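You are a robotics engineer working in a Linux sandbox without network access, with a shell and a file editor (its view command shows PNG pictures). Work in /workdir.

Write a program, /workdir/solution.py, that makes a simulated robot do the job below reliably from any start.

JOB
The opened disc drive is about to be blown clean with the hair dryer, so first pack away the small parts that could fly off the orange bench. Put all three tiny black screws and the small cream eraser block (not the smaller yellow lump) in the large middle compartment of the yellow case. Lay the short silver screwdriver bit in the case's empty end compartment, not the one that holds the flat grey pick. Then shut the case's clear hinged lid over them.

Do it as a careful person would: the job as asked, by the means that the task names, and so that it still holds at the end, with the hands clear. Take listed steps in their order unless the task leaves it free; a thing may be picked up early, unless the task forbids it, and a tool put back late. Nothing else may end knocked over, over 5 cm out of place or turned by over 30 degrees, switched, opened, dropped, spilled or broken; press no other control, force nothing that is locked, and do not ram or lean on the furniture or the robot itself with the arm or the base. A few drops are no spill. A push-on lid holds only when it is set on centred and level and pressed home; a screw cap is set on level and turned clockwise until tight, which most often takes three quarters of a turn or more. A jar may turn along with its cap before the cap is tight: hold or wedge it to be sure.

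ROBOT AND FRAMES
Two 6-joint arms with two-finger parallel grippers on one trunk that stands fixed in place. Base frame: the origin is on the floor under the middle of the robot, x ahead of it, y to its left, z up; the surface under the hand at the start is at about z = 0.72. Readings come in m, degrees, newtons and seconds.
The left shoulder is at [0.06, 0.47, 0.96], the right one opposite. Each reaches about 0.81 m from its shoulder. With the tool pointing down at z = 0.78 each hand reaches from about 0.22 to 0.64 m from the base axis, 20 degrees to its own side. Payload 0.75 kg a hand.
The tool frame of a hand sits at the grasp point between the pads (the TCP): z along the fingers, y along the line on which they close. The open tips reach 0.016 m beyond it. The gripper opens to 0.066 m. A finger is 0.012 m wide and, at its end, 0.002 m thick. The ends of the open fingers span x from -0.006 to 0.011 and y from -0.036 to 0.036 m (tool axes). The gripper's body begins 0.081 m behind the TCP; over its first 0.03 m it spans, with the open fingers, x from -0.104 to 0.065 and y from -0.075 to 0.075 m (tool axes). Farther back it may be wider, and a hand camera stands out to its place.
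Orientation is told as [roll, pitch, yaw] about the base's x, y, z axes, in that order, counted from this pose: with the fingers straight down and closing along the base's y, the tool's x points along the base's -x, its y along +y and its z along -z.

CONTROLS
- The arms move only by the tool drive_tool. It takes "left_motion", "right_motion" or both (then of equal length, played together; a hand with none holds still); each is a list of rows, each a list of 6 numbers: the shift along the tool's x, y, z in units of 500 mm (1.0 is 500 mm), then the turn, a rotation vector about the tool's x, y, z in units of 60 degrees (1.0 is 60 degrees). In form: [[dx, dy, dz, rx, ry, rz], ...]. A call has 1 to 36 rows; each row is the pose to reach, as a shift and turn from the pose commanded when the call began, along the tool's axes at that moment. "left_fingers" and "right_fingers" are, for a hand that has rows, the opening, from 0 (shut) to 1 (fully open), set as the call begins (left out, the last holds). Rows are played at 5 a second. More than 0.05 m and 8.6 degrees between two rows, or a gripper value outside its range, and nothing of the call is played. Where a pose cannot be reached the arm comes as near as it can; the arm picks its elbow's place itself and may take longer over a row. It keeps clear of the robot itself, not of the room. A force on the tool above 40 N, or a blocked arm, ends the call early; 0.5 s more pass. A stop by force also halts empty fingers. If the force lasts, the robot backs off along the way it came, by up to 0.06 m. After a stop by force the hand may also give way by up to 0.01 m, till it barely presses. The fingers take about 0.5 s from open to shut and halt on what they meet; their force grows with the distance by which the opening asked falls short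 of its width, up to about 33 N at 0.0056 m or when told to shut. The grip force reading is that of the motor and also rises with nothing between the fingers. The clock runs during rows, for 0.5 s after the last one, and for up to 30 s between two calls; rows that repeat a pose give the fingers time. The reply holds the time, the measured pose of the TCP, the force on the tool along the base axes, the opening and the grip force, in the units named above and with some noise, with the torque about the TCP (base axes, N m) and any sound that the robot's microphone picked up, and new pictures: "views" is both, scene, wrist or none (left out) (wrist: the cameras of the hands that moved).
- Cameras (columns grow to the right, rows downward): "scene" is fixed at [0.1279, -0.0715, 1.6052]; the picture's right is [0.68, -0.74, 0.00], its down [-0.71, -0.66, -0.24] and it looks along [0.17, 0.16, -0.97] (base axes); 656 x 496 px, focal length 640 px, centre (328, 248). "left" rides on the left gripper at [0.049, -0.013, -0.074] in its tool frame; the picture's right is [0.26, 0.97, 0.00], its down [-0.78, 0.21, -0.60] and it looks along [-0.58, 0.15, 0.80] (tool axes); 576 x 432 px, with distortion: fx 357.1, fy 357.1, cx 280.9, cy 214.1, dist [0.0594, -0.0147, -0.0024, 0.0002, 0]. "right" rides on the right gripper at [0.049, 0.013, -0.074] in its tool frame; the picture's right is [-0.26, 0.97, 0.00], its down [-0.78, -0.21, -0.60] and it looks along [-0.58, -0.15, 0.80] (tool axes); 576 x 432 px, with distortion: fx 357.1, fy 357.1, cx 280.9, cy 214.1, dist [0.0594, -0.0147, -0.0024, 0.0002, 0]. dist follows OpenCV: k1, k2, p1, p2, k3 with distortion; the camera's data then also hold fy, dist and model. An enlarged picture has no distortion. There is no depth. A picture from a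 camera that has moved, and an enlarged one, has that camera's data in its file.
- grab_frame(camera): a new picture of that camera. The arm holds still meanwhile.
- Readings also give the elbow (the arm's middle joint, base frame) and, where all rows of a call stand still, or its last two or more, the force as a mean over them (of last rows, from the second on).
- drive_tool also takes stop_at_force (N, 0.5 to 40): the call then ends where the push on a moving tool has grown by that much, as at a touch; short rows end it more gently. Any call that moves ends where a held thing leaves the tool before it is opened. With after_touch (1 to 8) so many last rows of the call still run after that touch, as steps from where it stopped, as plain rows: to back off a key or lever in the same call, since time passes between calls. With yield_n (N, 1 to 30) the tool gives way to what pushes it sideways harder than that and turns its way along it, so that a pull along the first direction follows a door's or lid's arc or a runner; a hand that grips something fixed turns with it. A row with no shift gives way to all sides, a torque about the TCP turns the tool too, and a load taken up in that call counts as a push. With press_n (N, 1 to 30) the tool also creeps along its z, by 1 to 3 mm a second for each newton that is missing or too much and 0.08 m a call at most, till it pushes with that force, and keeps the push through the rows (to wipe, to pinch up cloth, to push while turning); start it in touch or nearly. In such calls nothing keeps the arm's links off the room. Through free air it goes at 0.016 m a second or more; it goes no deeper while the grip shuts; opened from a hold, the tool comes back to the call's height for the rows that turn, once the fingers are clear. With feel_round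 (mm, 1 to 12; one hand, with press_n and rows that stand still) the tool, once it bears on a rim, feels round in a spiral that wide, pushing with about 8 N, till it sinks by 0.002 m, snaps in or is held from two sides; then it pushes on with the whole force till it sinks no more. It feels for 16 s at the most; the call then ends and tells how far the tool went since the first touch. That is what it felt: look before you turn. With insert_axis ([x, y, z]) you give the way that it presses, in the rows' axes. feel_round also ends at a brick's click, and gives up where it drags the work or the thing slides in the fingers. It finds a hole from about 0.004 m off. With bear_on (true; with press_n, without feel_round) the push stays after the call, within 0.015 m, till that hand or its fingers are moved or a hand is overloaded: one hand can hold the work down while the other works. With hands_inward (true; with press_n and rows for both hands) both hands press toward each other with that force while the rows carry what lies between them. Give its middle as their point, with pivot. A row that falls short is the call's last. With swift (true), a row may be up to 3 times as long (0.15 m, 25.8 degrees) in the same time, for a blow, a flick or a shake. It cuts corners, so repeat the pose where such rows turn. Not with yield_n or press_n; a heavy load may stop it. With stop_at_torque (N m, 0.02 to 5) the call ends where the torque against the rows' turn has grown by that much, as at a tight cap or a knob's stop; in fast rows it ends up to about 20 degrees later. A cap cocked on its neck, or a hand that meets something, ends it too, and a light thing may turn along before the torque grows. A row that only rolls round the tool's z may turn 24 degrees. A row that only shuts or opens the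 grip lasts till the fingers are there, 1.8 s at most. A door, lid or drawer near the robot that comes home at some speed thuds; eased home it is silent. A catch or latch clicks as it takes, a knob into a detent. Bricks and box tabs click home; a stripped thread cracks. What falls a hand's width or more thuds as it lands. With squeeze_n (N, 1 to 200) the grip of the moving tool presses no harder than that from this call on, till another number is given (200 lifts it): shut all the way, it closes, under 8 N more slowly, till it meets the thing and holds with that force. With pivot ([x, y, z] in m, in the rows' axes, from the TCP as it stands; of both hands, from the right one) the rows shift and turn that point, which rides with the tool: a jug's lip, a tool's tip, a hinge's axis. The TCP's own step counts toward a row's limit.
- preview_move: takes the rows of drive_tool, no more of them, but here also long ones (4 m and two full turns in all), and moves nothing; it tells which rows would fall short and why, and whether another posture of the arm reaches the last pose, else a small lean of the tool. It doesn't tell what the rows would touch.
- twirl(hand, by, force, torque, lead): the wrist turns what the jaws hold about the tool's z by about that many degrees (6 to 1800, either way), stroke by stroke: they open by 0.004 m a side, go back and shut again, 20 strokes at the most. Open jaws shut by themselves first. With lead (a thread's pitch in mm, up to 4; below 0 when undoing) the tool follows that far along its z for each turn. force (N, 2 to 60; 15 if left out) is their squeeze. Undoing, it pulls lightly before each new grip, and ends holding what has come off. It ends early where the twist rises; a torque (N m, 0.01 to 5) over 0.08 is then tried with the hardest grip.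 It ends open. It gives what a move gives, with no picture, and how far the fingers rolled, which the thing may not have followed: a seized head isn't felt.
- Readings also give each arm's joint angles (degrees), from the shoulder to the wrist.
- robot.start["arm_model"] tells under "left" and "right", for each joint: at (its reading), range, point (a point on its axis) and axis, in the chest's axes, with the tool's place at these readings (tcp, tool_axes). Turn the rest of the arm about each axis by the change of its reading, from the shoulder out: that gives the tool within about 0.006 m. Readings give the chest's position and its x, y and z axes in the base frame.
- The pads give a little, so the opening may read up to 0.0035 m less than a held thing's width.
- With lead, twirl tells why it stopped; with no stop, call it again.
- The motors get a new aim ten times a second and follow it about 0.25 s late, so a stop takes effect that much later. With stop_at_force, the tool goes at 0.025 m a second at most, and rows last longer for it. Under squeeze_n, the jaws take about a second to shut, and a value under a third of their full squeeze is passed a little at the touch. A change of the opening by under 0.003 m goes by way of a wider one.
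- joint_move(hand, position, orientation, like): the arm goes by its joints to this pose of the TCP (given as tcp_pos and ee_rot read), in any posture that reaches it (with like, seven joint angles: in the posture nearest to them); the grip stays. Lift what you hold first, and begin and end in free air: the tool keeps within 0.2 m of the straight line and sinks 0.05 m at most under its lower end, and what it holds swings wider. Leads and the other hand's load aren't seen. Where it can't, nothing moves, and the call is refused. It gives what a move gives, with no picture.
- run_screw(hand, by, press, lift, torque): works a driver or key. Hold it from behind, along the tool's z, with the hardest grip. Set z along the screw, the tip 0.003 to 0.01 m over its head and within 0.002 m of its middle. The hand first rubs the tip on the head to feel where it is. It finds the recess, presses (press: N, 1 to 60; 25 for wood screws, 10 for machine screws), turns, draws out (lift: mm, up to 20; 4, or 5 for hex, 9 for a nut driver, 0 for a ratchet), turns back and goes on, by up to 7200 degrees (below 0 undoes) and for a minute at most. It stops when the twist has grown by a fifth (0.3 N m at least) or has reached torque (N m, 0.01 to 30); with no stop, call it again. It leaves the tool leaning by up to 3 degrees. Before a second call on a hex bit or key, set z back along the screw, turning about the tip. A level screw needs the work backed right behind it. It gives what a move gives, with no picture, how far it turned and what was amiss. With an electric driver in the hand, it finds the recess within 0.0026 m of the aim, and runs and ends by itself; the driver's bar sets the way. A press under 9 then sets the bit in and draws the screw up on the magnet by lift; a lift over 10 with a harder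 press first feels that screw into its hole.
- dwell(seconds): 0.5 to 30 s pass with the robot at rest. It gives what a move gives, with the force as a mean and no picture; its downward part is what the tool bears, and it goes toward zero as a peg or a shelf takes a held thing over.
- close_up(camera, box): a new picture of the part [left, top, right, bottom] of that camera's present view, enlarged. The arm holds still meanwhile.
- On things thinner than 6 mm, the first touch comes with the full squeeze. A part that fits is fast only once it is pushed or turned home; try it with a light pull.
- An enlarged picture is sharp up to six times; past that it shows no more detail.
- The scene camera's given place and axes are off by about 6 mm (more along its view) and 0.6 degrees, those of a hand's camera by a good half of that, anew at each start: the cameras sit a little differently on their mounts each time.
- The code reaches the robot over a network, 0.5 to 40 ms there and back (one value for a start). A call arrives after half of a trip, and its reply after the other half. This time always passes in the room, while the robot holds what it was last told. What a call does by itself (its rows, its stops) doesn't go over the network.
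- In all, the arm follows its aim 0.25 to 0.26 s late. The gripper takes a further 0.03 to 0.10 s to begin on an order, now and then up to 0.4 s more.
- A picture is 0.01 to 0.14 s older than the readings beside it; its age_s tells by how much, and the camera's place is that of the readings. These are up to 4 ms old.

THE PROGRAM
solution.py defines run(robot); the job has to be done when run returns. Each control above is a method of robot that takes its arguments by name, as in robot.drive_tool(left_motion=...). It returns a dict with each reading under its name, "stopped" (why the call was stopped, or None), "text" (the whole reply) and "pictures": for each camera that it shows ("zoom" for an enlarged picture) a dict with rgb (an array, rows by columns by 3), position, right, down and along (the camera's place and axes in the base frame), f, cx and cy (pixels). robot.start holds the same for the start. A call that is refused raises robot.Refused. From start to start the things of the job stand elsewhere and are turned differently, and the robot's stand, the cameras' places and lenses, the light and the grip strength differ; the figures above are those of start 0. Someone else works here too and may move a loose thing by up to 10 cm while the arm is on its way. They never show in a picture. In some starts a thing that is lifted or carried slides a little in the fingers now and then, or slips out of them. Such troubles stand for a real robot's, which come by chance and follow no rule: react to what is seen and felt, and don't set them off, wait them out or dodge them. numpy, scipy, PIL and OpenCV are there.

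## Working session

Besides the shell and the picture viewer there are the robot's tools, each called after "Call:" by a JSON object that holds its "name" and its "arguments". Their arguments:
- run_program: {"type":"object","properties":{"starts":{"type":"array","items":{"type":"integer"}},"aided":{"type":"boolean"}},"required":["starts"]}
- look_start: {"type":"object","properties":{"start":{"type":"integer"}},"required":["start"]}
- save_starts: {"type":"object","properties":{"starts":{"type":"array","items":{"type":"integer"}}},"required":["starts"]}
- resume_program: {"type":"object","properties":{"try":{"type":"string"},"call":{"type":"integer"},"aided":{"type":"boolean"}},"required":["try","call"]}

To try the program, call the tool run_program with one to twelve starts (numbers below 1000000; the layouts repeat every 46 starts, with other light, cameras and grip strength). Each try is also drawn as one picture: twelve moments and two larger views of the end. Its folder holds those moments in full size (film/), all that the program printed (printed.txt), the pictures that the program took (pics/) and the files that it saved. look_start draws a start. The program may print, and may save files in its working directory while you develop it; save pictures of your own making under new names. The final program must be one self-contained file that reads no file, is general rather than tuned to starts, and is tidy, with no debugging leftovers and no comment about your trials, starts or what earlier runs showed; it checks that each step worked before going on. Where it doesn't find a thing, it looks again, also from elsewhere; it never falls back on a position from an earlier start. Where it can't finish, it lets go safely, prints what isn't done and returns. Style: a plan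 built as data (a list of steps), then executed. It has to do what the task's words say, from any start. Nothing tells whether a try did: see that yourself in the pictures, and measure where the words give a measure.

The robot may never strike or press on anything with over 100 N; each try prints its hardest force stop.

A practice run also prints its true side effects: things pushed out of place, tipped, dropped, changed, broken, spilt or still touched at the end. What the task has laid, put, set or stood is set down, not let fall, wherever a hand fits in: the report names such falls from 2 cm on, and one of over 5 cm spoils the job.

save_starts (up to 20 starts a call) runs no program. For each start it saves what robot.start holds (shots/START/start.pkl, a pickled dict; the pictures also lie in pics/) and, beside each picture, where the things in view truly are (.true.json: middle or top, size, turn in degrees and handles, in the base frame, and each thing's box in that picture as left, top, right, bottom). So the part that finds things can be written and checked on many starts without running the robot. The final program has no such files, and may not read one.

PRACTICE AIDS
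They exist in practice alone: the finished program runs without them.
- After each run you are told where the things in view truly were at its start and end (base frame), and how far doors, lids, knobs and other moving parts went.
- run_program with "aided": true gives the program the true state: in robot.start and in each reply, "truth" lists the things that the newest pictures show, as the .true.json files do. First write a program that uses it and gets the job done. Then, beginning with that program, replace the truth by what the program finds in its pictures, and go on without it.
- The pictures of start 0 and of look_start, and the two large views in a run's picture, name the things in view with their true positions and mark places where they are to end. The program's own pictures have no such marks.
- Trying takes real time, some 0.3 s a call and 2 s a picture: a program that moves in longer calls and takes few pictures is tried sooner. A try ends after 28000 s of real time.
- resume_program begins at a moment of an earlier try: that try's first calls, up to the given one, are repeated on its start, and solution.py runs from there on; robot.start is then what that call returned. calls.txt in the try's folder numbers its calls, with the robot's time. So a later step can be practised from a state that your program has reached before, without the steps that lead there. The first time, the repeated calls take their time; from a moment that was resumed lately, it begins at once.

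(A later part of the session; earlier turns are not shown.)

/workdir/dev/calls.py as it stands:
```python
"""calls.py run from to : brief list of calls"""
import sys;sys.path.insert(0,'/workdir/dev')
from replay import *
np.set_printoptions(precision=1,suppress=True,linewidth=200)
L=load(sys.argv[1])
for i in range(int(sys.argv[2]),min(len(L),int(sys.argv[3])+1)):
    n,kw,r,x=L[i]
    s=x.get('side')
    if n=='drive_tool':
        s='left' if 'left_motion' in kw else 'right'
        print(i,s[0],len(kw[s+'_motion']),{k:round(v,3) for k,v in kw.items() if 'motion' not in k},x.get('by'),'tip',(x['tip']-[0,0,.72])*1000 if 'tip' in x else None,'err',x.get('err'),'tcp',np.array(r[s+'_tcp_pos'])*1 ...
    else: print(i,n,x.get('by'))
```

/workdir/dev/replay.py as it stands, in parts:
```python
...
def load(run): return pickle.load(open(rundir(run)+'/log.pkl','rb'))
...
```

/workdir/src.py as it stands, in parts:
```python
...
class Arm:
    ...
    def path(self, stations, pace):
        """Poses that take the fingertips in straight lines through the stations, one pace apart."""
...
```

```bash
cd /workdir && cat > dev/t_g21c.py <<'E'
import sys;sys.path.insert(0,'/workdir/dev')
from replay import *
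import collections
for run in sorted(glob.glob('runs/%s_*'%sys.argv[1])):
    L=load(os.path.abspath(run)); out=[]
    for l in open(run+'/dev.txt'):
        if ' TRY ' in l:
            d=eval(l.split(' TRY ',1)[1],{'np':np}); e=int(l.split()[0]); s=d['side']
            n=sum('settle' in str(x[3].get('by')) for x in L[d['k']:e])
            Z=[x[2][s+'_tcp_pos'][2]*1000 for x in L[d['k']:e+1] if 'squeeze_n' in x[1]]
            out.append(f"{np.hypot(d['xy'][0]-60,abs(d['xy'][1]-(470 if s=='left' else -470))):.0f},{d['pitch']}:{n}/{len(Z)}/{Z[-1]-Z[0]:.1f}")
    print(run[-3:],' '.join(out))
E
python dev/t_g21c.py 057; python dev/t_g21c.py 056 | cut -c1-800; python dev/calls.py 057_start143 860 890 | cut -c1-150
```

```text
117 539,0:53/12/-0.6 540,0:6/8/-0.1 540,0:14/9/-0.7 540,0:4/9/1.0 540,0:54/10/-0.1 540,0:26/10/0.1 541,0:43/12/-0.9 542,0:13/8/-0.1 541,0:55/11/0.1 541,0:14/9/1.5 542,0:27/11/0.0 543,0:33/8/-1.9 541,0:21/15/0.1 540,0:37/16/1.1 405,0:28/10/0.8 404,-25:6/7/0.2 406,-35:22/11/0.7 407,35:32/15/0.1 407,25:9/7/0.1 407,25:14/8/0.1 404,25:43/16/-0.8 405,25:9/12/0.5 406,-35:31/7/1.1 407,-25:6/9/0.4 408,-45:11/9/-0.5 408,-25:20/12/0.3 408,-25:27/14/0.5 408,-35:22/10/0.1 408,-45:11/8/0.2 407,-45:39/11/0.4
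131 671,40:48/11/-0.1 673,40:73/11/0.3 675,40:75/9/0.5 679,40:64/12/0.3 680,40:44/11/0.9 681,40:23/9/0.5 682,40:72/8/-0.9 685,40:50/9/-2.1 553,-5:55/11/-0.9 553,-5:31/9/-0.9 555,-5:48/8/-0.6 554,25:32/9/1.3 569,-35:26/10/0.7 570,35:14/5/-0.7 461,-25:23/10/0.3 460,35:59/14/0.1 461,35:23/7/0.3 461,35:23/9/-0.8 459,25:22/9/0.0 459,-45:18/9/0.3 462,25:20/8/-0.8 463,-45:15/6/0.3 686,40:75/15/1.4
139 490,20:25/11/0.3 488,-20:22/8/0.1 487,15:27/10/-0.6 486,20:18/14/0.3 484,15:13/8/0.5 485,-15:12/8/0.4 485,-15:13/9/0.0 485,15:15/13/0.0 622,-15:72/13/1.8 623,15:22/12/-0.4 622,-15:67/9/0.1 623,20:39/8/-0.4 623,-15:81/13/-0.3 624,20:17/10/0.4 635,-25:5/6/0.0 664,-25:41/11/0.1 484,-25:16/9/-0.4 483,-25:17/11/-0.2 483,35:20/8/-0.1 483,-25:20/8/-0.1 482,-45:28/10/-0.2 484,25:16/10/-0.4 483,25:21/9/0.1 482,-25:16/9/0.2 669,25:98/13/-0.9 667,-45:19/14/-1.5 481,-35:25/11/-0.5
143 567,-5:20/6/0.7 567,0:41/9/1.4 567,-5:22/8/-0.7 566,0:83/11/0.1 565,-5:14/10/0.5 566,0:67/12/-1.5 565,0:37/10/1.9 566,0:103/10/-1.9 562,0:62/11/2.4 563,0:22/8/0.3 563,0:97/16/0.8 676,-35:47/8/-0.4 675,35:32/9/1.0 676,35:66/8/0.0 559,25:26/9/-0.9 558,-25:14/10/0.0 531,25:9/8/0.2 632,-25:24/8/0.2 633,-45:50/11/-0.4 628,-25:41/10/0.5 631,-35:29/11/-0.1 630,35:63/15/-0.1
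149 533,0:23/9/-0.1 534,0:20/13/0.1 534,0:5/9/-0.3 535,0:50/13/-1.0 533,0:4/7/0.1 535,0:38/8/0.4 535,0:8/8/-0.4 536,0:19/11/-0.8 567,0:20/7/0.9 567,0:23/6/1.0 564,0:48/9/0.0 564,0:34/7/0.3 562,0:164/31/0.4 569,-45:46/11/-0.2 500,-25:58/17/0.4 568,-45:101/14/-0.5 569,-35:39/7/0.2 501,-35:22/9/0.3 570,-35:21/9/0.5 571,-45:38/16/1.5 573,25:58/12/-1.0 535,-45:14/10/0.7
129 481,0:1/13/1.2 481,0:1/14/1.2 482,0:1/9/0.9 481,0:1/12/1.3 482,0:1/8/1.0 482,0:1/11/1.3 482,0:1/12/1.1 668,30:1/12/1.5 670,-25:1/9/2.3 671,35:1/9/0.7 615,-10:1/16/3.0 683,30:0/11/0.8 615,10:0/6/-0.1 516,0:1/12/-0.8 515,0:1/9/0.3 515,0:1/12/-0.2 514,0:1/14/0.0 512,0:1/8/-0.7 511,0:1/7/0.2 511,0:1/9/0.1 511,0:1/10/0.4 481,0:1/12/1.4 480,25:1/14/1.9 482,25:1/9/1.1 482,-45:1/11/1.0 483,-25:1/10/1.4 486,-25:1/10/1.1 486,-35:1/8/0.2 485,-35:1/10/0.5 485,-25:1/15/1.7 484,25:1/9/0.8 486,-25:1/12/2.2 487,-45:1/9/1.5 494,-35:0/1/0.0 496,-45:0/1/0.0 620,-35:0/1/0.0 618,35:0/35/0.1 509,35:1/14/0.3 511,-35:1/10/1.1 514,-25:1/12/-0.1 514,-25:1/11/0.3 515,-45:1/10/0.1
139 490,20:1/8/0.7 491,-20:1/8/1.0 492,20:1/9/1.0 492,-20:1/8/1.4 492,20:1/15/2.0 474,0:0/1/0.0 474,5:0/1/0.0 473,0:0/1/0.0 622,-15:1/12/1.4 623,15:1/11/2.1 623,-15:1/8/-1.0 623,20:1/14/2.2 625,-15:1/9/2.1 625,-15:1/11/-0.3 626,20:1/12/0.8 625,-15:1/11/1.3 447,0:1/12/1.1 447,0:1/9/0.8 447,0:1/19/1.1 447,0:1/8/1.0 447,0:1/10/1.6 447,0:1/13/1.1 447,0:1/12/0.7 446,0:1/11/0.5 472,-25:0/1/0.0 472,-25:0/1/0.0 473,25:0/4/-0.1 473,35:0/2/0.2 479,25:0/3/-0.2 446,-25:1/8/0.4 447,-25:1/7/0.5 625,-45:1/10/2.3 627,-35:1/10/0.7 627,35:1/10/1.5 628,-35:1/9/-0.1 628,-35:1/13/0.1 629,-45:1/13/1.3 630,-35:1/12/1.3 630,-35:1/7/0.6 446,-25:1/14/1.0 446,25:1/11/1.2 673,-35:1/12/0.8 446,25:1/11/1.3 672,-35:1/10/0.7 446,25:1/10/1.0
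140 638,20:1/8/0.9 639,20:1/11/1.7 641,20:1/10/4.8 642,20:1/13/-0.1 642,20:1/13/1.3 643,20:1/8/3.2 642,-20:1/12/4.2 645,20:1/11/0.8 458,25:1/10/-1.3 459,-20:1/13/-0.7 456,30:1/7/-0.2 454,25:1/8/-0.5 452,-20:1/9/-0.2 451,30:1/10/0.9 450,-20:1/14/0.4 452,-20:1/10/-1.1 426,0:1/11/0.5 425,0:1/12/1.1 426,0:1/11/0.5 427,0:1/9/0.5 423,0:1/9/0.0 422,0:1/12/0.9 425,0:1/10/0.8 427,0:1/13/1.5 645,-35:1/11/0.1 646,25:1/11/3.2 644,-25:1/10/2.6 644,-35:1/10/0.7 645,25:1/9/0.3 644,25:1/16/2.1 643,-25:1/13/2.6 644,-25:1/13/1.8 457,-45:1/11/-0.7 533,-45:1/11/0.9 459,-35:1/7/0.6 459,25:1/12/-1.2 458,-25:1/9/-0.3 459,-45:1/10/0.1 534,-45:1/10/1.1 460,-45:1/8/0.7 428,35:1/12/1.2 430,35:1/10/0.2 433,25:1/14/0.3
143 567,-5:1/11/2.2 566,-5:1/9/2.0 568,0:1/9/2.5 567,-5:1/10/1.2 566,-5:1/8/0.6 568,0:1/7/0.8 566,0:1/12/1.9 570,0:1/11/0.7 531,0:1/14/0.2 529,0:1/7/0.8 530,0:1/10/2.4 532,0:1/11/2.2 533,0:1/10/1.6 532,0:1/12/1.6 533,0:1/9/1.0 535,0:1/13/1.5 570,-5:1/19/3.5 572,-5:1/6/0.0 571,-5:1/9/0.8 574,0:1/9/2.0 573,-5:1/10/0.4 575,0:1/3/-1.6 574,-5:1/13/1.7 574,-5:1/10/1.6 647,-25:1/8/2.2 646,35:1/9/1.6 650,-45:1/8/1.9 651,-35:1/11/1.9 535,-25:1/9/0.9 654,-25:1/9/2.1 536,25:1/8/0.1 574,25:1/14/2.8 673,-35:1/18/2.7 572,-45:1/15/0.1 674,-35:1/17/3.7 536,-45:1/12/-0.2 652,35:1/12/1.4 535,25:1/13/2.6 650,35:1/10/2.2 653,-25:1/10/0.5 533,25:1/11/0.4
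146 517,20:1/8/0.4 519,-20:1/10/0.8 518,25:1/10/1.6 517,20:1/11/1.2 518,-20:1/10/2.5 519,20:1/12/1.2 467,0:1/9/1.0 657,30:1/10/2.6 566,-5:1/8/1.9 660,30:1/7/1.1 565,-5:1/9/0.7 661,30:1/6/-0.1 427,0:1/15/1.4 427,0:1/11/1.2 428,0:1/12/1.4 427,0:1/12/1.0 429,0:1/10/1.3 430,0:1/11/0.5 429,0:1/11/0.7 429,0:1/8/0.6 520,20:1/10/1.9 521,20:1/17/2.9 523,25:1/14/1.9 526,-45:1/15/2.5 529,-35:1/11/1.3 531,-35:1/10/0.0 532,-25:1/13/2.0 534,-35:1/11/0.3 660,-45:1/13/1.4 663,25:1/14/-0.6 562,25:1/10/2.0 664,-45:1/8/-1.1 663,-25:1/8/0.8 662,-45:1/11/1.8 664,-35:1/11/2.0 665,25:1/13/0.9 427,35:1/14/1.5 428,-35:1/13/1.3 429,35:1/11/0.4 430,35:1/20/0.2
147 585,-5:1/9/2.8 583,10:1/14/2.2 584,-10:1/10/1.6 584,-10:1/8/2.5 581,10:1/9/1.7 584,-5:1/8/0.9 584,-10:1/9/1.9 582,10:1/8/0.9 497,0:1/11/1.6 497,0:1/12/2.4 499,0:1/10/1.6 498,0:1/9/1.0 497,0:1/18/1.5 498,0:1/7/1.5 497,0:1/9/1.4 498,0:1/7/0.8 418,0:1/8/0.7 418,0:1/10/0.3 418,0:1/11/0.2 419,0:1/9/0.2 419,0:1/8/0.9 419,0:1/9/1.0 420,0:1/10/-0.1 421,0:1/14/0.8 584,-35:1/9/2.1 586,-25:1/8/1.6 584,25:1/11/1.3 587,-25:1/11/0.7 586,-35:1/11/1.6 587,-45:1/14/2.5 496,-25:1/11/0.8 496,35:1/10/1.2 541,35:1/11/-0.1 496,35:1/10/0.5 497,-35:1/13/-0.1 497,25:1/12/1.6 539,25:1/14/0.1 498,-45:1/14/2.0 418,35:1/9/0.6 419,35:1/10/1.0 419,-35:1/11/0.3 419,-35:1/16/1.9 421,35:1/6/0.5 421,-35:1/13/0.6
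860 l 2 {'squeeze_n': 200, 'left_fingers': 0.048} None tip None err None tcp [458.   65.9 745. ] F [-4.   3.5 -0.9] gap 4.2 0.1  
861 l 1 {'left_fingers': 0.139} None tip None err None tcp [458.2  66.  745.1] F [ 4.6 -4.4 -1.4] gap 8.3 0.0  
862 l 2 {} settle/nip tip [457.8  71.8   7.3] err [0.1 0.2 0.7] tcp [458.2  66.7 743.6] F [-4.8  5.   3.9] gap 8.3 0.1  
863 l 2 {} settle/nip tip [457.5  71.9   6.5] err [-0.1  0.3 -0.1] tcp [458.   66.8 742.8] F [-6.6  8.4  4.1] gap 8.3 0.0  
864 l 2 {'squeeze_n': 200, 'left_fingers': 0.045} None tip None err None tcp [458.4  66.7 743.3] F [-12.   12.3  -1. ] gap 2.2 0.5  
865 l 1 {'left_fingers': 0.136} None tip None err None tcp [458.6  66.9 743.5] F [-4.7  4.1 -1.9] gap 8.4 0.0  
866 l 2 {} settle/nip tip [458.4  71.    6.8] err [ 0.8 -0.7  0.2] tcp [458.8  65.9 743.2] F [ 4.9 -6.7  3.6] gap 8.4 0.1  
867 l 2 {} settle/nip tip [457.7  71.8   6.3] err [ 0.1  0.1 -0.4] tcp [458.1  66.7 742.6] F [ 1.5 -1.3 -1.2] gap 8.4 0.0  
868 l 2 {} settle/nip tip [457.9  72.6   6.5] err [ 0.3  0.9 -0.1] tcp [458.3  67.4 742.8] F [ 6.3 -6.4 -7.9] gap 8.4 0.2  
869 l 2 {} settle/nip tip [457.6  72.    6.6] err [-0.   0.4 -0. ] tcp [458.   66.9 742.9] F [ 6.6 -6.2 -2.6] gap 8.4 0.0  
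870 l 2 {'squeeze_n': 200, 'left_fingers': 0.041} None tip None err None tcp [458.3  66.9 743. ] F [ 7.7 -8.8 -3. ] gap 2.7 0.1  
871 l 1 {'left_fingers': 0.132} None tip None err None tcp [458.2  67.3 743. ] F [ 8.5 -9.  -2. ] gap 9.5 0.0  
872 l 2 {'squeeze_n': 200, 'left_fingers': 0.038} None tip None err None tcp [458.5  67.6 743.2] F [-3.3  3.8 -1.3] gap 2.9 0.1  
873 l 1 {'left_fingers': 0.128} None tip None err None tcp [459.1  67.1 745.2] F [-0.4  0.4 -0.5] gap 7.6 0.1  
874 l 2 {} settle/nip tip [457.1  73.2   4. ] err [-0.5  1.5 -2.6] tcp [457.5  68.  740.3] F [ 6.7 -6.4  3.2] gap 7.6 0.1  
875 l 2 {} settle/nip tip [459.4  68.8  12. ] err [ 1.7 -2.8  5.4] tcp [459.7  63.8 748.4] F [-5.   5.6 -5.8] gap 7.6 0.0  
876 l 2 {} settle/nip tip [456.2  72.5   5. ] err [-1.4  0.8 -1.6] tcp [456.6  67.3 741.3] F [ 6.4 -4.6  3.3] gap 7.6 0.1  
877 l 2 {} settle/nip tip [457.1  71.9   7.5] err [-0.5  0.2  0.9] tcp [457.6  66.8 743.8] F [-2.6  2.6 -8. ] gap 7.6 0.1  
878 l 2 {} settle/nip tip [458.5  70.9   6.8] err [ 0.9 -0.7  0.2] tcp [458.9  65.9 743.2] F [ 5.7 -5.   2.8] gap 7.6 0.2  
879 l 2 {} settle/nip tip [457.9  70.9   8.3] err [ 0.2 -0.7  1.7] tcp [458.2  65.8 744.7] F [ 1.9 -0.8 -0.5] gap 7.6 0.1  
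880 l 2 {} settle/nip tip [457.3  70.9   7.3] err [-0.3 -0.8  0.7] tcp [457.7  65.8 743.7] F [-6.3  5.   3.4] gap 7.6 0.0  
881 l 2 {} settle/nip tip [457.4  71.7   5.7] err [-0.2  0.1 -0.9] tcp [457.9  66.6 742. ] F [ 3.7 -4.7  3.1] gap 7.6 0.0  
882 l 2 {} settle/nip tip [458.8  71.7   7.5] err [1.2 0.1 0.9] tcp [459.2  66.6 743.8] F [ 17.6 -18.6  -6.3] gap 7.6 0.0  
883 l 2 {} settle/nip tip [458.4  71.1   6.2] err [ 0.8 -0.5 -0.4] tcp [458.8  66.  742.6] F [ 4.  -2.2  5.7] gap 7.6 0.0  
884 l 2 {} settle/nip tip [455.7  72.    4.2] err [-1.9  0.4 -2.4] tcp [456.2  66.9 740.5] F [ 20.5 -19.2  -8.2] gap 7.6 0.0  
885 l 2 {} settle/nip tip [456.4  72.3   4.5] err [-1.2  0.7 -2.1] tcp [456.9  67.2 740.8] F [ 6.1 -6.7 -7.9] gap 7.6 0.1  
886 l 2 {} settle/nip tip [457.6  72.2   5.6] err [ 0.   0.6 -1. ] tcp [458.1  67.1 741.9] F [-0.9  1.3 -6.3] gap 7.6 0.1  
887 l 2 {} settle/nip tip [458.8  70.8   8.2] err [ 1.2 -0.8  1.6] tcp [459.1  65.7 744.6] F [-3.5  3.5 -7. ] gap 7.6 0.0  
888 l 2 {} settle/nip tip [458.6  70.7   7.3] err [ 1.  -0.9  0.7] tcp [459.   65.6 743.7] F [-7.2  6.7  3.9] gap 7.6 0.0  
889 l 2 {} settle/nip tip [458.6  70.9   7. ] err [ 1.  -0.7  0.4] tcp [459.   65.8 743.4] F [-2.1  1.7  4. ] gap 7.6 0.1  
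890 l 2 {} settle/nip tip [456.   73.3   3.5] err [-1.6  1.6 -3.1] tcp [456.5  68.1 739.8] F [ 6.2 -7.6  2.1] gap 7.6 0.1  
```

```bash
cd /workdir; ls; wc -l parts/*; cat parts/50_arm.py
```

```text
dev
dev.txt
parts
pics
runs
shots
solution.py
src.py
start0
view
  224 parts/10_base.py
  158 parts/20_case.py
  159 parts/30_parts.py
   67 parts/40_room.py
  274 parts/50_arm.py
  262 parts/60_grips.py
  378 parts/70_job.py
 1522 total
# ---------------------------------------------------------------- the arms

UPPER_ARM = np.array([0.06, 0.0, 0.3])
FOREARM = 0.3
HAND_LENGTH = 0.2
MOVING_JOINTS = [0, 1, 3, 4, 5, 6]
DOWN = np.diag([-1.0, 1.0, -1.0])
FRICTION = np.array([0.13, 1.05, 0.25, 0.06, 0.05, 0.05]) * DEG
# Likely errors of the six joint readings, of the camera's mount and of the shoulder's place.
ERROR_SPREAD = np.r_[np.array([1.5, 0.5, 0.5, 3.5, 3.5, 3.5]) * DEG, np.array([3, 3, 6]) * MM, [0.35 * DEG] * 3,
                     np.array([12, 12, 0.3]) * MM]
SQUEEZE = 16
# How much wider than a tiny thing the fingers are told to stop, one time after the other.
NIP_STEPS = np.interp(range(36), (0, 3, 8, 20, 35), (3.5, 1.2, 0, -0.5, -2.5)) * MM


def forward(joints):
    """Poses of the tool about the shoulder."""
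    waist, shoulder, elbow, roll, bend, spin = np.moveaxis(joints, -1, 0)
    upper = turn(2, waist) @ turn(1, shoulder)
    fore = upper @ turn(1, elbow)
    hand = fore @ turn(2, roll) @ turn(1, bend) @ turn(2, spin)
    return pose(upper @ UPPER_ARM + fore[..., 2] * FOREARM + hand[..., 2] * HAND_LENGTH, hand)


def inverse(frames):
    """Joint angles for poses about the shoulder; NaN where they lie too far off."""
    wrist = frames[..., :3, 3] - frames[..., :3, 2] * HAND_LENGTH
    length, slant = norm(UPPER_ARM), np.arctan2(UPPER_ARM[0], UPPER_ARM[2])
    cosine = (norm(wrist) ** 2 - length ** 2 - FOREARM ** 2) / (2 * length * FOREARM)
    fold = np.arccos(np.where(np.abs(cosine) <= 1, cosine, np.nan))
    waist = np.arctan2(wrist[..., 1], wrist[..., 0])
    shoulder = (np.arctan2(norm(wrist[..., :2]), wrist[..., 2]) - slant
                - np.arctan2(FOREARM * np.sin(fold), length + FOREARM * np.cos(fold)))
    hand = turn(1, -shoulder - fold - slant) @ turn(2, -waist) @ frames[..., :3, :3]
    return np.stack([waist, shoulder, fold + slant, np.arctan2(hand[..., 1, 2], hand[..., 0, 2]),
                     np.arccos(np.clip(hand[..., 2, 2], -1, 1)), np.arctan2(hand[..., 2, 1], -hand[..., 2, 0])], -1)


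def row_between(start, frames):
    """Rows of drive_tool that lead from one pose to others."""
    change = invert(start) @ frames
    return np.c_[change[:, :3, 3] / 0.5, Rotation.from_matrix(change[:, :3, :3]).as_rotvec() / (60 * DEG)]


def lag(joints, ways):
    """How far the joints trail their aims when they turn these ways; the shoulder's lag grows with the reach."""
    frame, lags = forward(joints), ways * FRICTION
    reach = norm(frame[:2, 3] - frame[:2, 2] * HAND_LENGTH)
    lags[1] += (1.3 * lags[1] - 3.2 * DEG) * (reach - 0.43)
    return lags


class Link:
    """The robot, its latest readings and the number of clicks that it has heard."""

    def __init__(self, robot):
        self.robot, self.readings, self.clicks = robot, robot.start, 0

    def call(self, control, **arguments):
        try:
            reply = getattr(self.robot, control)(**arguments)
        except self.robot.Refused as refusal:
            raise Trouble(f"{control} was refused: {refusal}") from refusal
        if "left_tcp_pos" in reply:
            self.readings = reply
        self.clicks += "click" in str(reply.get("heard"))
        return reply

    def picture(self, camera, box=None):
        if box is None:
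            return self.call("grab_frame", camera=camera)["pictures"][camera]
        return self.call("close_up", camera=camera, box=box)["pictures"]["zoom"]


class Arm:
    """One arm, with the errors of its readings and the lag of its joints taken out."""

    def __init__(self, link, side):
        self.link, self.side = link, side
        start = link.robot.start
        model = start["arm_model"][side]
        self.shoulder = np.array(model["point"][1]) + start["chest position"]
        self.limits = np.array(model["range"])[MOVING_JOINTS].T * DEG + [[4 * DEG], [-3 * DEG]]
        self.limits[0, [2, 4]] = 28 * DEG, 15 * DEG
        self.lens = start["pictures"][side]
        self.mount = invert(self.read_pose()) @ camera_of(self.lens)
        self.errors = np.zeros(len(ERROR_SPREAD))
        self.aim, self.gap, self.gripping = self.joints(), self.read("finger_gap"), False
        self.lead, self.ways = np.zeros(6), np.zeros(6)

    def read(self, name):
        return self.link.readings[f"{self.side}_{name}"]

    def read_pose(self):
        rotation = Rotation.from_euler("xyz", self.read("ee_rot"), degrees=True).as_matrix()
        return pose(self.read("tcp_pos"), rotation @ DOWN)

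    def joints(self):
        return inverse(shifted(self.read_pose(), -self.shoulder))

    def tool_at(self, joints, errors=None):
        errors = self.errors if errors is None else errors
        return shifted(forward(joints + errors[:6]), self.shoulder + errors[12:])

    def camera_at(self, joints, errors):
        return self.tool_at(joints, errors) @ self.mount @ nudge(errors[6:12])

    def tool(self):
        return self.tool_at(self.joints())

    def tip(self):
        return tip_of(self.tool())

    def joints_for(self, frames):
        return wrap(inverse(shifted(frames, -self.shoulder - self.errors[12:])) - self.errors[:6])

    def slack(self, frames):
        """How far each pose keeps the joints from their limits; below zero where it is out of reach."""
        joints = self.joints_for(frames)
        return np.nan_to_num(np.minimum(joints - self.limits[0], self.limits[1] - joints).min(axis=-1), nan=-1.0)

    def look(self, points):
        """A close picture of the points, and the joint angles at which it was taken."""
        whole = View(self.lens, self.camera_at(self.joints(), self.errors))
        picture = self.link.picture(self.side, zoom_box(whole, points))
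        joints = inverse(shifted(camera_of(picture) @ invert(self.mount), -self.shoulder))
        view = View(picture, self.camera_at(joints, self.errors))
        view.hide_fingers(self.tool_at(joints), self.read("finger_gap"))
        return view, joints

    def path(self, stations, pace):
        """Poses that take the fingertips in straight lines through the stations, one pace apart."""
        frames, previous = [], self.tool()
        for station in stations:
            first, last = self.joints_for(previous), self.joints_for(station)
            ends = tip_of(previous), tip_of(station)
            count = int(max(norm(ends[1] - ends[0]) / pace, np.abs(last - first).max() / (6 * DEG))) + 2
            rotations = self.tool_at(np.linspace(first, last, count))[:, :3, :3]
            frames.append(pose_for_tip(np.linspace(*ends, count), rotations)[1:])
            previous = station
        return np.concatenate(frames)

    def drive(self, aims, gap=None, **options):
        """Send joint aims as rows, cutting steps that are too long for one row."""
        aims = np.vstack([self.aim, aims])
        steps = row_between(forward(aims[:-1]), forward(aims[1:]))
        cuts = np.maximum(norm(steps[:, :3]) / 0.09, norm(steps[:, 3:]) / 0.135).astype(int) + 2
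        aims = np.vstack([np.linspace(a, b, count)[1:] for a, b, count in zip(aims, aims[1:], cuts)])
        if gap is not None:
            self.gap = gap
            options[f"{self.side}_fingers"] = float(np.clip(gap / FULL_GAP, 0, 1))
        for chunk in np.array_split(aims, -(-len(aims) // 36)):
            options[f"{self.side}_motion"] = row_between(forward(self.aim), forward(chunk)).tolist()
            reply = self.link.call("drive_tool", **options)
            self.aim = chunk[-1]
            if reply["stopped"] or "out of reach" in reply["text"]:
                self.aim, self.lead, self.ways = self.joints(), np.zeros(6), np.zeros(6)
                raise Trouble(f"the {self.side} arm stopped: {reply['stopped'] or 'out of reach'}")

    def follow(self, path, gap=None, learning=0.4):
        """Move through joint positions, with each aim ahead by the lag that its joint will have."""
        previous, aims = self.joints(), []
        for joints in path:
            ways = np.where(np.abs(joints - previous) > FRICTION / 5, np.sign(joints - previous), self.ways)
            if ways[1] != self.ways[1]:
                aims.append(previous + self.lead + lag(previous, ways))
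            aims.append(joints + self.lead + lag(joints, ways))
            self.ways, previous = ways, np.where((joints - previous) * ways > 0, joints, previous)
        self.drive(aims + aims[-1:] * min(len(aims), 3), gap)
        self.lead += learning * np.clip(path[-1] - self.joints(), -1.5 * DEG, 1.5 * DEG)

    def move(self, stations, pace=35 * MM, tolerance=6 * MM, gap=None):
        """Move through free air and correct what is missing at the end; the tolerance may differ by axis."""
        path = self.path(stations, pace)
        if self.slack(path).min() < -3.5 * DEG:
            raise Trouble(f"the {self.side} arm cannot reach there")
        self.follow(self.joints_for(path), gap)
        for leeway in np.array([0, 0, 0, 0.2, 0.5, 1, 2, 4]) * MM:
            if norm((tip_of(path[-1]) - self.tip()) / (tolerance + leeway)) < 1:
                return
            self.follow(self.joints_for(path[-1:]))
        raise Trouble(f"the {self.side} arm does not get to its place")

    def settle(self, frame):
        """Bring the fingertips to the very height of a pose close by; the shoulder turns back at the least miss."""
        for _ in range(40):
            miss = self.tip() - tip_of(frame)
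            level = abs(miss[2]) < 0.35 * MM
            if level and norm(miss[:2]) < 0.9 * MM:
                return
            self.ways[1] = 0 if level else np.sign(miss[2])
            self.follow([self.joints_for(frame)])
        raise Trouble(f"the {self.side} arm does not get to its place")

    def glide(self, stations, pace):
        """Move slowly where the hand may touch something, without making up for what holds it back."""
        path = self.path(stations, pace)
        if self.slack(path).min() < -3.5 * DEG:
            raise Trouble(f"the {self.side} arm cannot reach there")
        self.follow(self.joints_for(path), learning=0)

    def feel_down(self, frame, depth, firmness=3.5 * MM):
        """Go down from a pose in small steps until the fingertips stay behind by that much."""
        for sink in np.arange(0, depth + MM, 3 * MM):
            self.glide([shifted(frame, -UP * sink)], 20 * MM)
            if self.tip()[2] > tip_of(frame)[2] - sink + firmness:
                break

    def set_fingers(self, gap, rows, pressing=False, **options):
        """Open or shut the fingers; unless the hand is to keep pressing, the joints rest within their friction."""
        aim = self.aim
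        if not pressing:
            self.ways = np.zeros(6)
            aim = self.joints() + self.lead + lag(self.joints(), self.ways)
        self.drive([aim] * rows, gap, **options)

    def clasp(self):
        self.gripping = True
        self.set_fingers(0, 6, pressing=True, squeeze_n=SQUEEZE)

    def nip(self, frame, width):
        """Close lightly on a tiny thing, which the full squeeze could shoot off.

        Whatever stops the fingers well short of the opening asked gets the full squeeze, and they miss each opening
        by up to a millimetre. So they go for ever narrower ones, which also centres the thing, until they feel it.
        """
        self.gripping = True
        for gap in np.maximum(width + NIP_STEPS, LEAST_GAP):
            self.settle(frame)
            self.set_fingers(gap, 2, squeeze_n=200)
            if self.read("finger_force") > 1.05:
                return
            if self.read("finger_gap") < LEAST_GAP:
                break
            self.set_fingers(gap + 6 * MM, 1)
        raise Trouble(f"the {self.side} fingers feel nothing between them")

    def let_go(self):
        """Open by the least step that the fingers take directly, without swinging wider first."""
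        if self.gripping:
            self.gripping = False
            self.set_fingers(self.read("finger_gap") + 5 * MM, 4)

    def holds_something(self):
        return self.gripping and self.read("finger_gap") > 0.5 * MM and self.read("finger_force") > 0.35


@dataclass(eq=False)
class Shot:
    """A view of the case from a hand, the joint angles for it, and the pieces of the rim with their rays."""
    view: View
    joints: np.ndarray
    seen: tuple

    def misses(self, arm, case, errors):
        return rim_misses(arm.camera_at(self.joints, errors), case, *self.seen)


def fit_errors(arm, case, shots, scale):
    arm.errors = robust_fit(lambda errors: np.concatenate([shot.misses(arm, case, errors) for shot in shots]),
                            arm.errors, ERROR_SPREAD, scale)


def refine_errors(arm, case, shots):
    """Trace the rim anew and fit again; returns how many shots bear the result out."""
    for gate, scale in ((2.5 * MM, 1.0), (1.5 * MM, 0.7)):
        for shot in shots:
            shot.view.camera = arm.camera_at(shot.joints, arm.errors)
            shot.seen = trace_rim(shot.view, case, gate)
        fit_errors(arm, case, shots, scale)
    return sum(np.sum(np.abs(shot.misses(arm, case, arm.errors)) < 1) > 25 for shot in shots)
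```

```bash
cd /workdir; cat parts/70_job.py
```

```text
# ---------------------------------------------------------------- the job

WORK_MIDDLE, WORK_HALF = (0.45, 0.0), (0.27, 0.46)
SEARCH_RADIUS = 0.4
MOST_MISSES = 3


class Job:
    def __init__(self, robot):
        self.link = Link(robot)
        self.arms = {side: Arm(self.link, side) for side in ("left", "right")}
        self.scene_fix = None
        self.room = None
        self.parts = []
        self.missed = []
        self.tried = []
        self.taken, self.laid = Counter(), Counter()

    # ---- moving about

    def travel(self, arm, goal, gap, tolerance=6 * MM):
        """Take the empty hand to a pose; the fingers are set once they are well above the bench."""
        routes = list(high_routes(arm, goal))
        route = choose_route(arm, self.room, routes, min(gap, arm.gap)) if self.room else routes[0]
        if route is None:
            raise Trouble(f"the {arm.side} hand has no free way")
        if norm(tip_of(route[0]) - arm.tip()) > 12 * MM:
            arm.move(route[:1], 20 * MM, 12 * MM)
        if norm(tip_of(route[-2]) - tip_of(goal)) > MM:
            arm.move(route[1:-1], gap=gap)
            arm.move([goal], 20 * MM, tolerance)
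        else:
            arm.move(route[1:-1], tolerance=tolerance, gap=gap)

    def park(self, but=None):
        for arm in self.arms.values():
            home = pose([0.28, 0.4 * np.sign(arm.shoulder[1]), 0.98], DOWN)
            if arm is not but and norm(arm.tip() - tip_of(home)) > 40 * MM:
                self.travel(arm, home, FULL_GAP, 20 * MM)

    def carry_over(self, arm, goals, width):
        """Carry a held part to above the first of the poses to which a way is free; returns that pose."""
        for goal in goals:
            route = choose_route(arm, self.room, low_routes(arm, self.room.case, raised(goal, CARRY_HEIGHT)), width)
            if route:
                for station in route:
                    arm.move([station], 20 * MM, 5 * MM)
                return goal
        raise Trouble(f"the {arm.side} hand has no free way with its load")

    # ---- looking

    def scene_view(self, box=None):
        picture = self.link.picture("scene", box)
        return View(picture, (np.eye(4) if self.scene_fix is None else self.scene_fix) @ camera_of(picture))

    def locate_case(self, whole):
        """The case and a close view of it; the first time, the camera's place is corrected to make it lie level."""
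        guess = spot_case(whole)
        if guess is None:
            raise Trouble("the yellow case is not in view")
        close = self.scene_view(zoom_box(whole, square_round(guess[:3, 3], 85 * MM)))
        first = self.scene_fix is None
        spread = np.r_[20 * MM, 20 * MM, np.array([20 * MM, 0.6 * DEG, 0.6 * DEG]) * (1 if first else 0.01), 5 * DEG]
        fits = [fit_case(close, guess @ pose(rotation=turn(2, angle)), spread, 10 * MM, np.arange(-4, 5, 2) * DEG)
                for angle in (0, np.pi)]
        found, pieces = max(fits, key=lambda fit: inside_match(close, fit[0]))
        if len(pieces) < 40:
            raise Trouble("the rim of the case does not show")
        case = on_bench(found[:2, 3], yaw_of(found))
        if first:
            self.scene_fix = case @ invert(found)
            whole.camera, close.camera = self.scene_fix @ whole.camera, self.scene_fix @ close.camera
        return case, close

    def bench_views(self, whole, case):
        """Enlarged views that cover the bench round the case."""
        size = np.array(whole.rgb.shape[1::-1])
        count = int(whole.pixel_size(case[:3, 3]) / (0.65 * MM)) + 1
        points = carry(on_bench(WORK_MIDDLE), plane_grid(*WORK_HALF, 20 * MM, 0)).reshape(-1, 3)
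        tiles = np.unique(whole.project(points[norm(points - case[:3, 3]) < SEARCH_RADIUS]) * count // size, axis=0)
        boxes = [np.r_[np.maximum(tile * size / count - 4, 0), np.minimum((tile + 1) * size / count + 4, size)]
                 for tile in tiles if 0 <= tile.min() and tile.max() < count]
        return [self.scene_view([int(edge) for edge in box]) for box in boxes]

    def survey(self):
        """Map the bench with both arms out of the way."""
        self.park()
        whole = self.scene_view()
        case, close = self.locate_case(whole)
        lid_view = self.scene_view(zoom_box(whole, lid_corners(case, *np.arange(0, 181, 30) * DEG)))
        patch = Patch(self.bench_views(whole, case), on_bench(WORK_MIDDLE), *WORK_HALF, 0.5 * MM)
        self.room = Room(case, measure_lid(lid_view, case), patch, whole)
        self.parts = parts_beside(patch, whole, case, self.room.lid_angle) + parts_inside(close, case)

    def shoot_case(self, arm, posture):
        """A shot of the case from the viewpoint that comes nearest to a posture of the arm."""
        case = self.room.case
        frames, _ = viewpoints(arm, case[:3, 3])
        frame = frames[norm(arm.joints_for(frames) - posture).argmin()] if len(frames) else arm.tool_at(posture)
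        self.travel(arm, frame, FULL_GAP, 15 * MM)
        view, joints = arm.look(square_round(case[:3, 3], 85 * MM))
        found, pieces = fit_case(view, case, np.r_[[30 * MM] * 3, [6 * DEG] * 3], 55 * MM,
                                 np.arange(-14, 15, 2) * DEG, np.arange(0.91, 1.1, 0.03))
        if len(pieces) <= 25:
            raise Trouble("the rim of the case does not show")
        return Shot(view, joints, trace_rim(view, found, MM))

    def calibrate(self, side):
        """Find the errors of an arm's readings from six views of the case's rim; three more are in reserve."""
        arm, case, shots = self.arms[side], self.room.case, []
        self.park(but=arm)
        arm.errors = np.zeros_like(arm.errors)
        postures = arm.joints_for(viewpoints(arm, case[:3, 3])[0])
        if len(postures) < 9:
            raise Trouble(f"the {side} camera cannot get near the case")
        postures = postures[spread_out(postures * [2, 2, 1, 2, 2, 1], int(np.abs(postures[:, 5]).argmin()), 9)]
        for posture in [*sorted(postures[:6], key=lambda joints: -joints[5]), *postures[6:]]:
            with suppress(Trouble):
                shots.append(self.shoot_case(arm, posture))
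                fit_errors(arm, case, shots, 2.0)
            if len(shots) == 6:
                break
        if len(shots) < 5 or refine_errors(arm, case, shots) < 5:
            raise Trouble(f"the {side} camera's views of the case do not agree")
        self.park()
        if norm(self.locate_case(self.scene_view())[0][:3, 3] - case[:3, 3]) > 3 * MM:
            raise Trouble("the case has moved meanwhile")

    def look_from_hand(self, arm, frame, target):
        """Add what a hand camera sees round a point to the known parts."""
        self.park(but=arm)
        self.travel(arm, frame, FULL_GAP, 15 * MM)
        view, _ = arm.look(square_round(target, 90 * MM))
        patch = Patch([view], on_bench(target), 0.12, 0.12, 0.3 * MM)
        found = parts_beside(patch, view, self.room.case, self.room.lid_angle)
        if norm(target - self.room.case[:3, 3]) < MM:
            found += parts_inside(view, self.room.case)
        self.parts += [part for part in found if not any(map(part.matches, self.parts))]

    def lookouts(self, target, count):
        """Arms and poses for looks at a point, the first from straight above."""
        options = [(arm, frame, toward) for arm in self.arms.values() for frame, toward in zip(*viewpoints(arm, target))
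                   if toward[2] > 0.8]
        ways = np.array([toward for _, _, toward in options])
        for k in spread_out(ways, int(ways[:, 2].argmax()), count) if options else ():
            yield *options[k][:2], target

    def search(self, enough, widely):
        """Look into the case with the hands, and then over the bench round it, until enough has been seen."""
        middle = self.room.case[:3, 3]
        targets = carry(on_bench(WORK_MIDDLE), plane_grid(0.15, 0.3, 0.15, 0)).reshape(-1, 3) if widely else ()
        targets = sorted((target for target in targets if not self.room.is_built_up(target)),
                         key=lambda target: norm(target - middle))
        for lookout in itertools.chain(self.lookouts(middle, 3), *(self.lookouts(target, 1) for target in targets)):
            if enough():
                return
            with suppress(Trouble):
                self.look_from_hand(*lookout)

    def find_again(self, arm, part):
        """The part as the hand camera sees it from close by."""
        half = part.kind.length / 2 + 25 * MM
        view, _ = arm.look(square_round(part.centre, half))
        patch = Patch([view], on_bench(part.centre), half + 10 * MM, half + 10 * MM, 0.2 * MM, part.in_case)
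        for other in sorted(patch.parts(), key=lambda other: norm(other.centre - part.centre)):
            if other.kind is part.kind and norm(other.centre - part.centre) < (5 * MM if part.in_case else 14 * MM):
                if part.kind is SCREW:
                    other, likeness = fit_screw(view, replace(other, yaw=part.yaw))
                else:
                    likeness = np.cos(4 * wrap(other.yaw - part.yaw, np.pi)) * (np.cos(other.yaw - part.yaw) ** 2 > 0.5)
                if likeness > 0.65:
                    return replace(other, yaw=part.yaw + wrap(other.yaw - part.yaw, np.pi))
        raise Trouble(f"the {part.kind.name} is not where it was seen")

    def sight_case(self, arm):
        """The case as the hand camera sees it from close by."""
        view, _ = arm.look(carry(self.room.case, CASE_CORNERS))
        inside = Patch([view], shifted(self.room.case, UP * (RIM - PART_HEIGHT / 2)), 62 * MM, 34 * MM, MM)
        bench_showing = np.sum((inside.morph(inside.tint, cv2.MORPH_OPEN, 6 * MM) > 0.26) & inside.clear)
        view.clear[:] = 1
        spread = np.r_[2 * MM, 2 * MM, 0.5 * MM, 0.2 * DEG, 0.2 * DEG, 1.5 * DEG]
        found, pieces = refine_case(view, self.room.case, spread, trace_rim(view, self.room.case, 4 * MM))
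        if len(pieces) < 8 or bench_showing > 250:
            raise Trouble("the case is not where it was seen")
        return found

    # ---- handling a part

    def approach(self, part, spot):
        """Bring an open hand over a part; the grip is chosen anew if it lies otherwise than it seemed from afar."""
        self.room.take_out(part)
        for _ in range(3):
            grip = plan_grip(self.arms.values(), self.room, part, spot, self.tried)
            self.tried.append(grip.touching())
            self.park(but=grip.arm)
            self.travel(grip.arm, backed_off(grip.touching(), HOVER), grip.width + GRASP_ROOM, 3.5 * MM)
            part = self.find_again(grip.arm, part)
            if part.upright == grip.part.upright and abs(part.yaw - grip.part.yaw) < 15 * DEG:
                return replace(grip, part=part)
            self.tried.pop()
        raise Trouble(f"the views of the {part.kind.name} do not agree")

    def straddle(self, grip):
        """Feel with the open fingers for the surface on both sides of the part."""
        arm, touching = grip.arm, grip.touching()
        arm.move([backed_off(touching, 13 * MM)], 6 * MM, 2.5 * MM)
        arm.move([shifted(touching, UP * 4.5 * MM)], 3 * MM, np.array([1.5, 1.5, 2.5]) * MM)
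        arm.feel_down(touching, 6 * MM, 2.5 * MM)
        grip.surface = arm.tip()[2] - tip_of(touching)[2]
        if grip.surface > 6.5 * MM:
            raise Trouble(f"the fingers do not get down beside the {grip.part.kind.name}")

    def check_hold(self, grip):
        if not grip.arm.holds_something() or not -4.5 * MM < grip.arm.read("finger_gap") - grip.width < 3 * MM:
            raise Trouble(f"the {grip.part.kind.name} is not properly in the fingers")

    def lift(self, grip):
        arm, part = grip.arm, grip.part
        if part.kind is SCREW:
            arm.nip(grip.holding(), SHANK_WIDTH if part.upright else HEAD_WIDTH)
        else:
            arm.clasp()
        self.taken[part.kind] += 1
        arm.move([raised(grip.holding(), CARRY_HEIGHT, True)], 6 * MM, 5 * MM)
        self.check_hold(grip)

    def lay(self, grip, spot):
        arm = grip.arm
        release = self.carry_over(arm, plan_releases(grip, self.room, spot)[0][:12], grip.width)
        release = self.sight_case(arm) @ invert(self.room.case) @ shifted(release, UP * max(grip.surface, 0))
        arm.move([raised(release, RIM + 5 * MM + grip.height)], 5 * MM, np.array([1.2, 1.2, 2.5]) * MM)
        self.check_hold(grip)
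        arm.glide([release], 3 * MM)
        tip, goal = arm.tip(), tip_of(release)
        if norm((tip - goal)[:2]) > 6 * MM or tip[2] > max(goal[2], BENCH_Z + RIM) + 3 * MM:
            raise Trouble(f"the {grip.part.kind.name} does not go into its compartment")
        arm.let_go()
        self.laid[grip.part.kind] += 1
        arm.glide([raised(release, CARRY_HEIGHT)], 4 * MM)

    def put_back(self, grip):
        """Set down what the fingers hold, if possible where it came from."""
        arm, grasp = grip.arm, grip.holding()
        with suppress(Trouble):
            if norm(arm.tip() - tip_of(grasp)) > 50 * MM:
                arm.move([raised(arm.tool(), CARRY_HEIGHT)], 6 * MM)
                self.carry_over(arm, [raised(grasp, CARRY_HEIGHT, True)], arm.read("finger_gap"))
            arm.move([backed_off(grasp, 8 * MM)], 6 * MM)
        with suppress(Trouble):
            arm.feel_down(arm.tool(), arm.tip()[2] - BENCH_Z)

    def transfer(self, part, spot):
        try:
            grip = self.approach(part, spot)
        except Trouble:
            self.missed.append(part)
            raise
        self.straddle(grip)
        try:
            self.lift(grip)
            self.lay(grip, spot)
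        except Trouble:
            if grip.arm.holds_something():
                self.put_back(grip)
            grip.arm.let_go()
            raise

    # ---- the steps

    def loose(self, kind):
        """Parts that are still to be packed, the surest first, without those that the hands keep missing."""
        misses = {part: sum(map(part.matches, self.missed)) for part in self.parts}
        parts = [part for part in self.parts if part.kind is kind and not part.packed and misses[part] < MOST_MISSES]
        return sorted(parts, key=lambda part: part.doubt + 0.3 * misses[part])

    def packed(self, kind):
        return [part for part in self.parts if part.kind is kind and part.packed]

    def free_spot(self, kind):
        """The spot that is farthest from the packed parts of its kind: parts that touch cannot be counted."""
        places = [carry(invert(self.room.case), part.centre)[:2] / MM for part in self.packed(kind)]
        return max(kind.spots, key=lambda spot: min((norm(place - spot[:2]) for place in places), default=0))

    def show_in_case(self, kind, number):
        return min(len(self.packed(kind)), self.taken[kind]) >= number

    def are_gone(self, kind, number):
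        return len(self.loose(kind)) <= len(kind.spots) - number

    def are_packed(self, kind, number):
        """A part that has been laid in the case may be hidden by a rib or a wall; it counts if it is nowhere else."""
        return self.show_in_case(kind, number) or (self.laid[kind] >= number and self.are_gone(kind, number))

    def dismiss_look_alikes(self, kind):
        """With all parts of a kind in the case, whatever else looks like one is something different."""
        if self.show_in_case(kind, len(kind.spots)):
            self.missed += MOST_MISSES * self.loose(kind)

    def pack(self, kind, number):
        self.dismiss_look_alikes(kind)
        self.search(lambda: self.loose(kind) or self.show_in_case(kind, number), widely=True)
        if self.loose(kind) and not (self.show_in_case(kind, number) and self.are_gone(kind, number)):
            self.transfer(self.loose(kind)[0], self.free_spot(kind))
            self.survey()
            self.search(lambda: self.show_in_case(kind, number), widely=False)
        if not self.are_packed(kind, number):
            raise Trouble(f"the {kind.name} is not in its compartment")
        self.tried = []
        self.dismiss_look_alikes(kind)

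    def check_contents(self, kind):
        number = len(kind.spots)
        self.search(lambda: self.show_in_case(kind, number), widely=True)
        if not self.are_packed(kind, number):
            self.pack(kind, number)

    def shut_lid(self):
        arm, arc = plan_lid_push(list(self.arms.values()), self.room)
        self.park(but=arm)
        self.travel(arm, arc[0], 0, 3 * MM)
        clicks, self.room.lid_angle = self.link.clicks, 0.0
        arm.glide(arc[1:], 5 * MM)
        for firmness in (4 * MM, 10 * MM):
            if self.link.clicks == clicks:
                arm.feel_down(arc[-1], 15 * MM, firmness)
        caught = self.link.clicks > clicks or arm.tip()[2] < tip_of(arc[-1])[2] + 4 * MM
        arm.glide([raised(arc[-1], 45 * MM)], 5 * MM)
        self.survey()
        if not caught or self.room.lid_angle > 12 * DEG:
            raise Trouble("the lid has not caught")


@dataclass(frozen=True)
class Step:
    what: str
    action: Callable
    arguments: tuple = ()
    tries: int = 3


PLAN = [
    Step("map the bench", Job.survey),
    Step("calibrate the left arm", Job.calibrate, ("left",)),
    Step("calibrate the right arm", Job.calibrate, ("right",)),
    Step("put the first screw in the middle compartment", Job.pack, (SCREW, 1), tries=15),
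    Step("put the second screw in the middle compartment", Job.pack, (SCREW, 2), tries=15),
    Step("put the third screw in the middle compartment", Job.pack, (SCREW, 3), tries=15),
    Step("put the eraser in the middle compartment", Job.pack, (ERASER, 1), tries=10),
    Step("lay the bit in the empty end compartment", Job.pack, (BIT, 1), tries=10),
    Step("check that the screws are still in the case", Job.check_contents, (SCREW,), tries=15),
    Step("check that the eraser is still in the case", Job.check_contents, (ERASER,), tries=8),
    Step("check that the bit is still in the case", Job.check_contents, (BIT,), tries=8),
    Step("shut the lid", Job.shut_lid),
    Step("take the hands clear", Job.park),
]


def carry_out(job, step):
    """Whether the step worked; after each failure the arms withdraw and the bench is mapped anew."""
    for _ in range(step.tries):
        try:
            step.action(job, *step.arguments)
            return True
        except Trouble as trouble:
            print(f"Could not {step.what} at this attempt: {trouble}.")
        with suppress(Trouble):
            job.survey()
    return False


def run(robot):
    job = Job(robot)
    for number, step in enumerate(PLAN):
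        if not carry_out(job, step):
            print("Not done: " + "; ".join(left.what for left in PLAN[number:]) + ".")
            return
    print("The screws, the eraser and the bit are packed and the lid is shut.")
```

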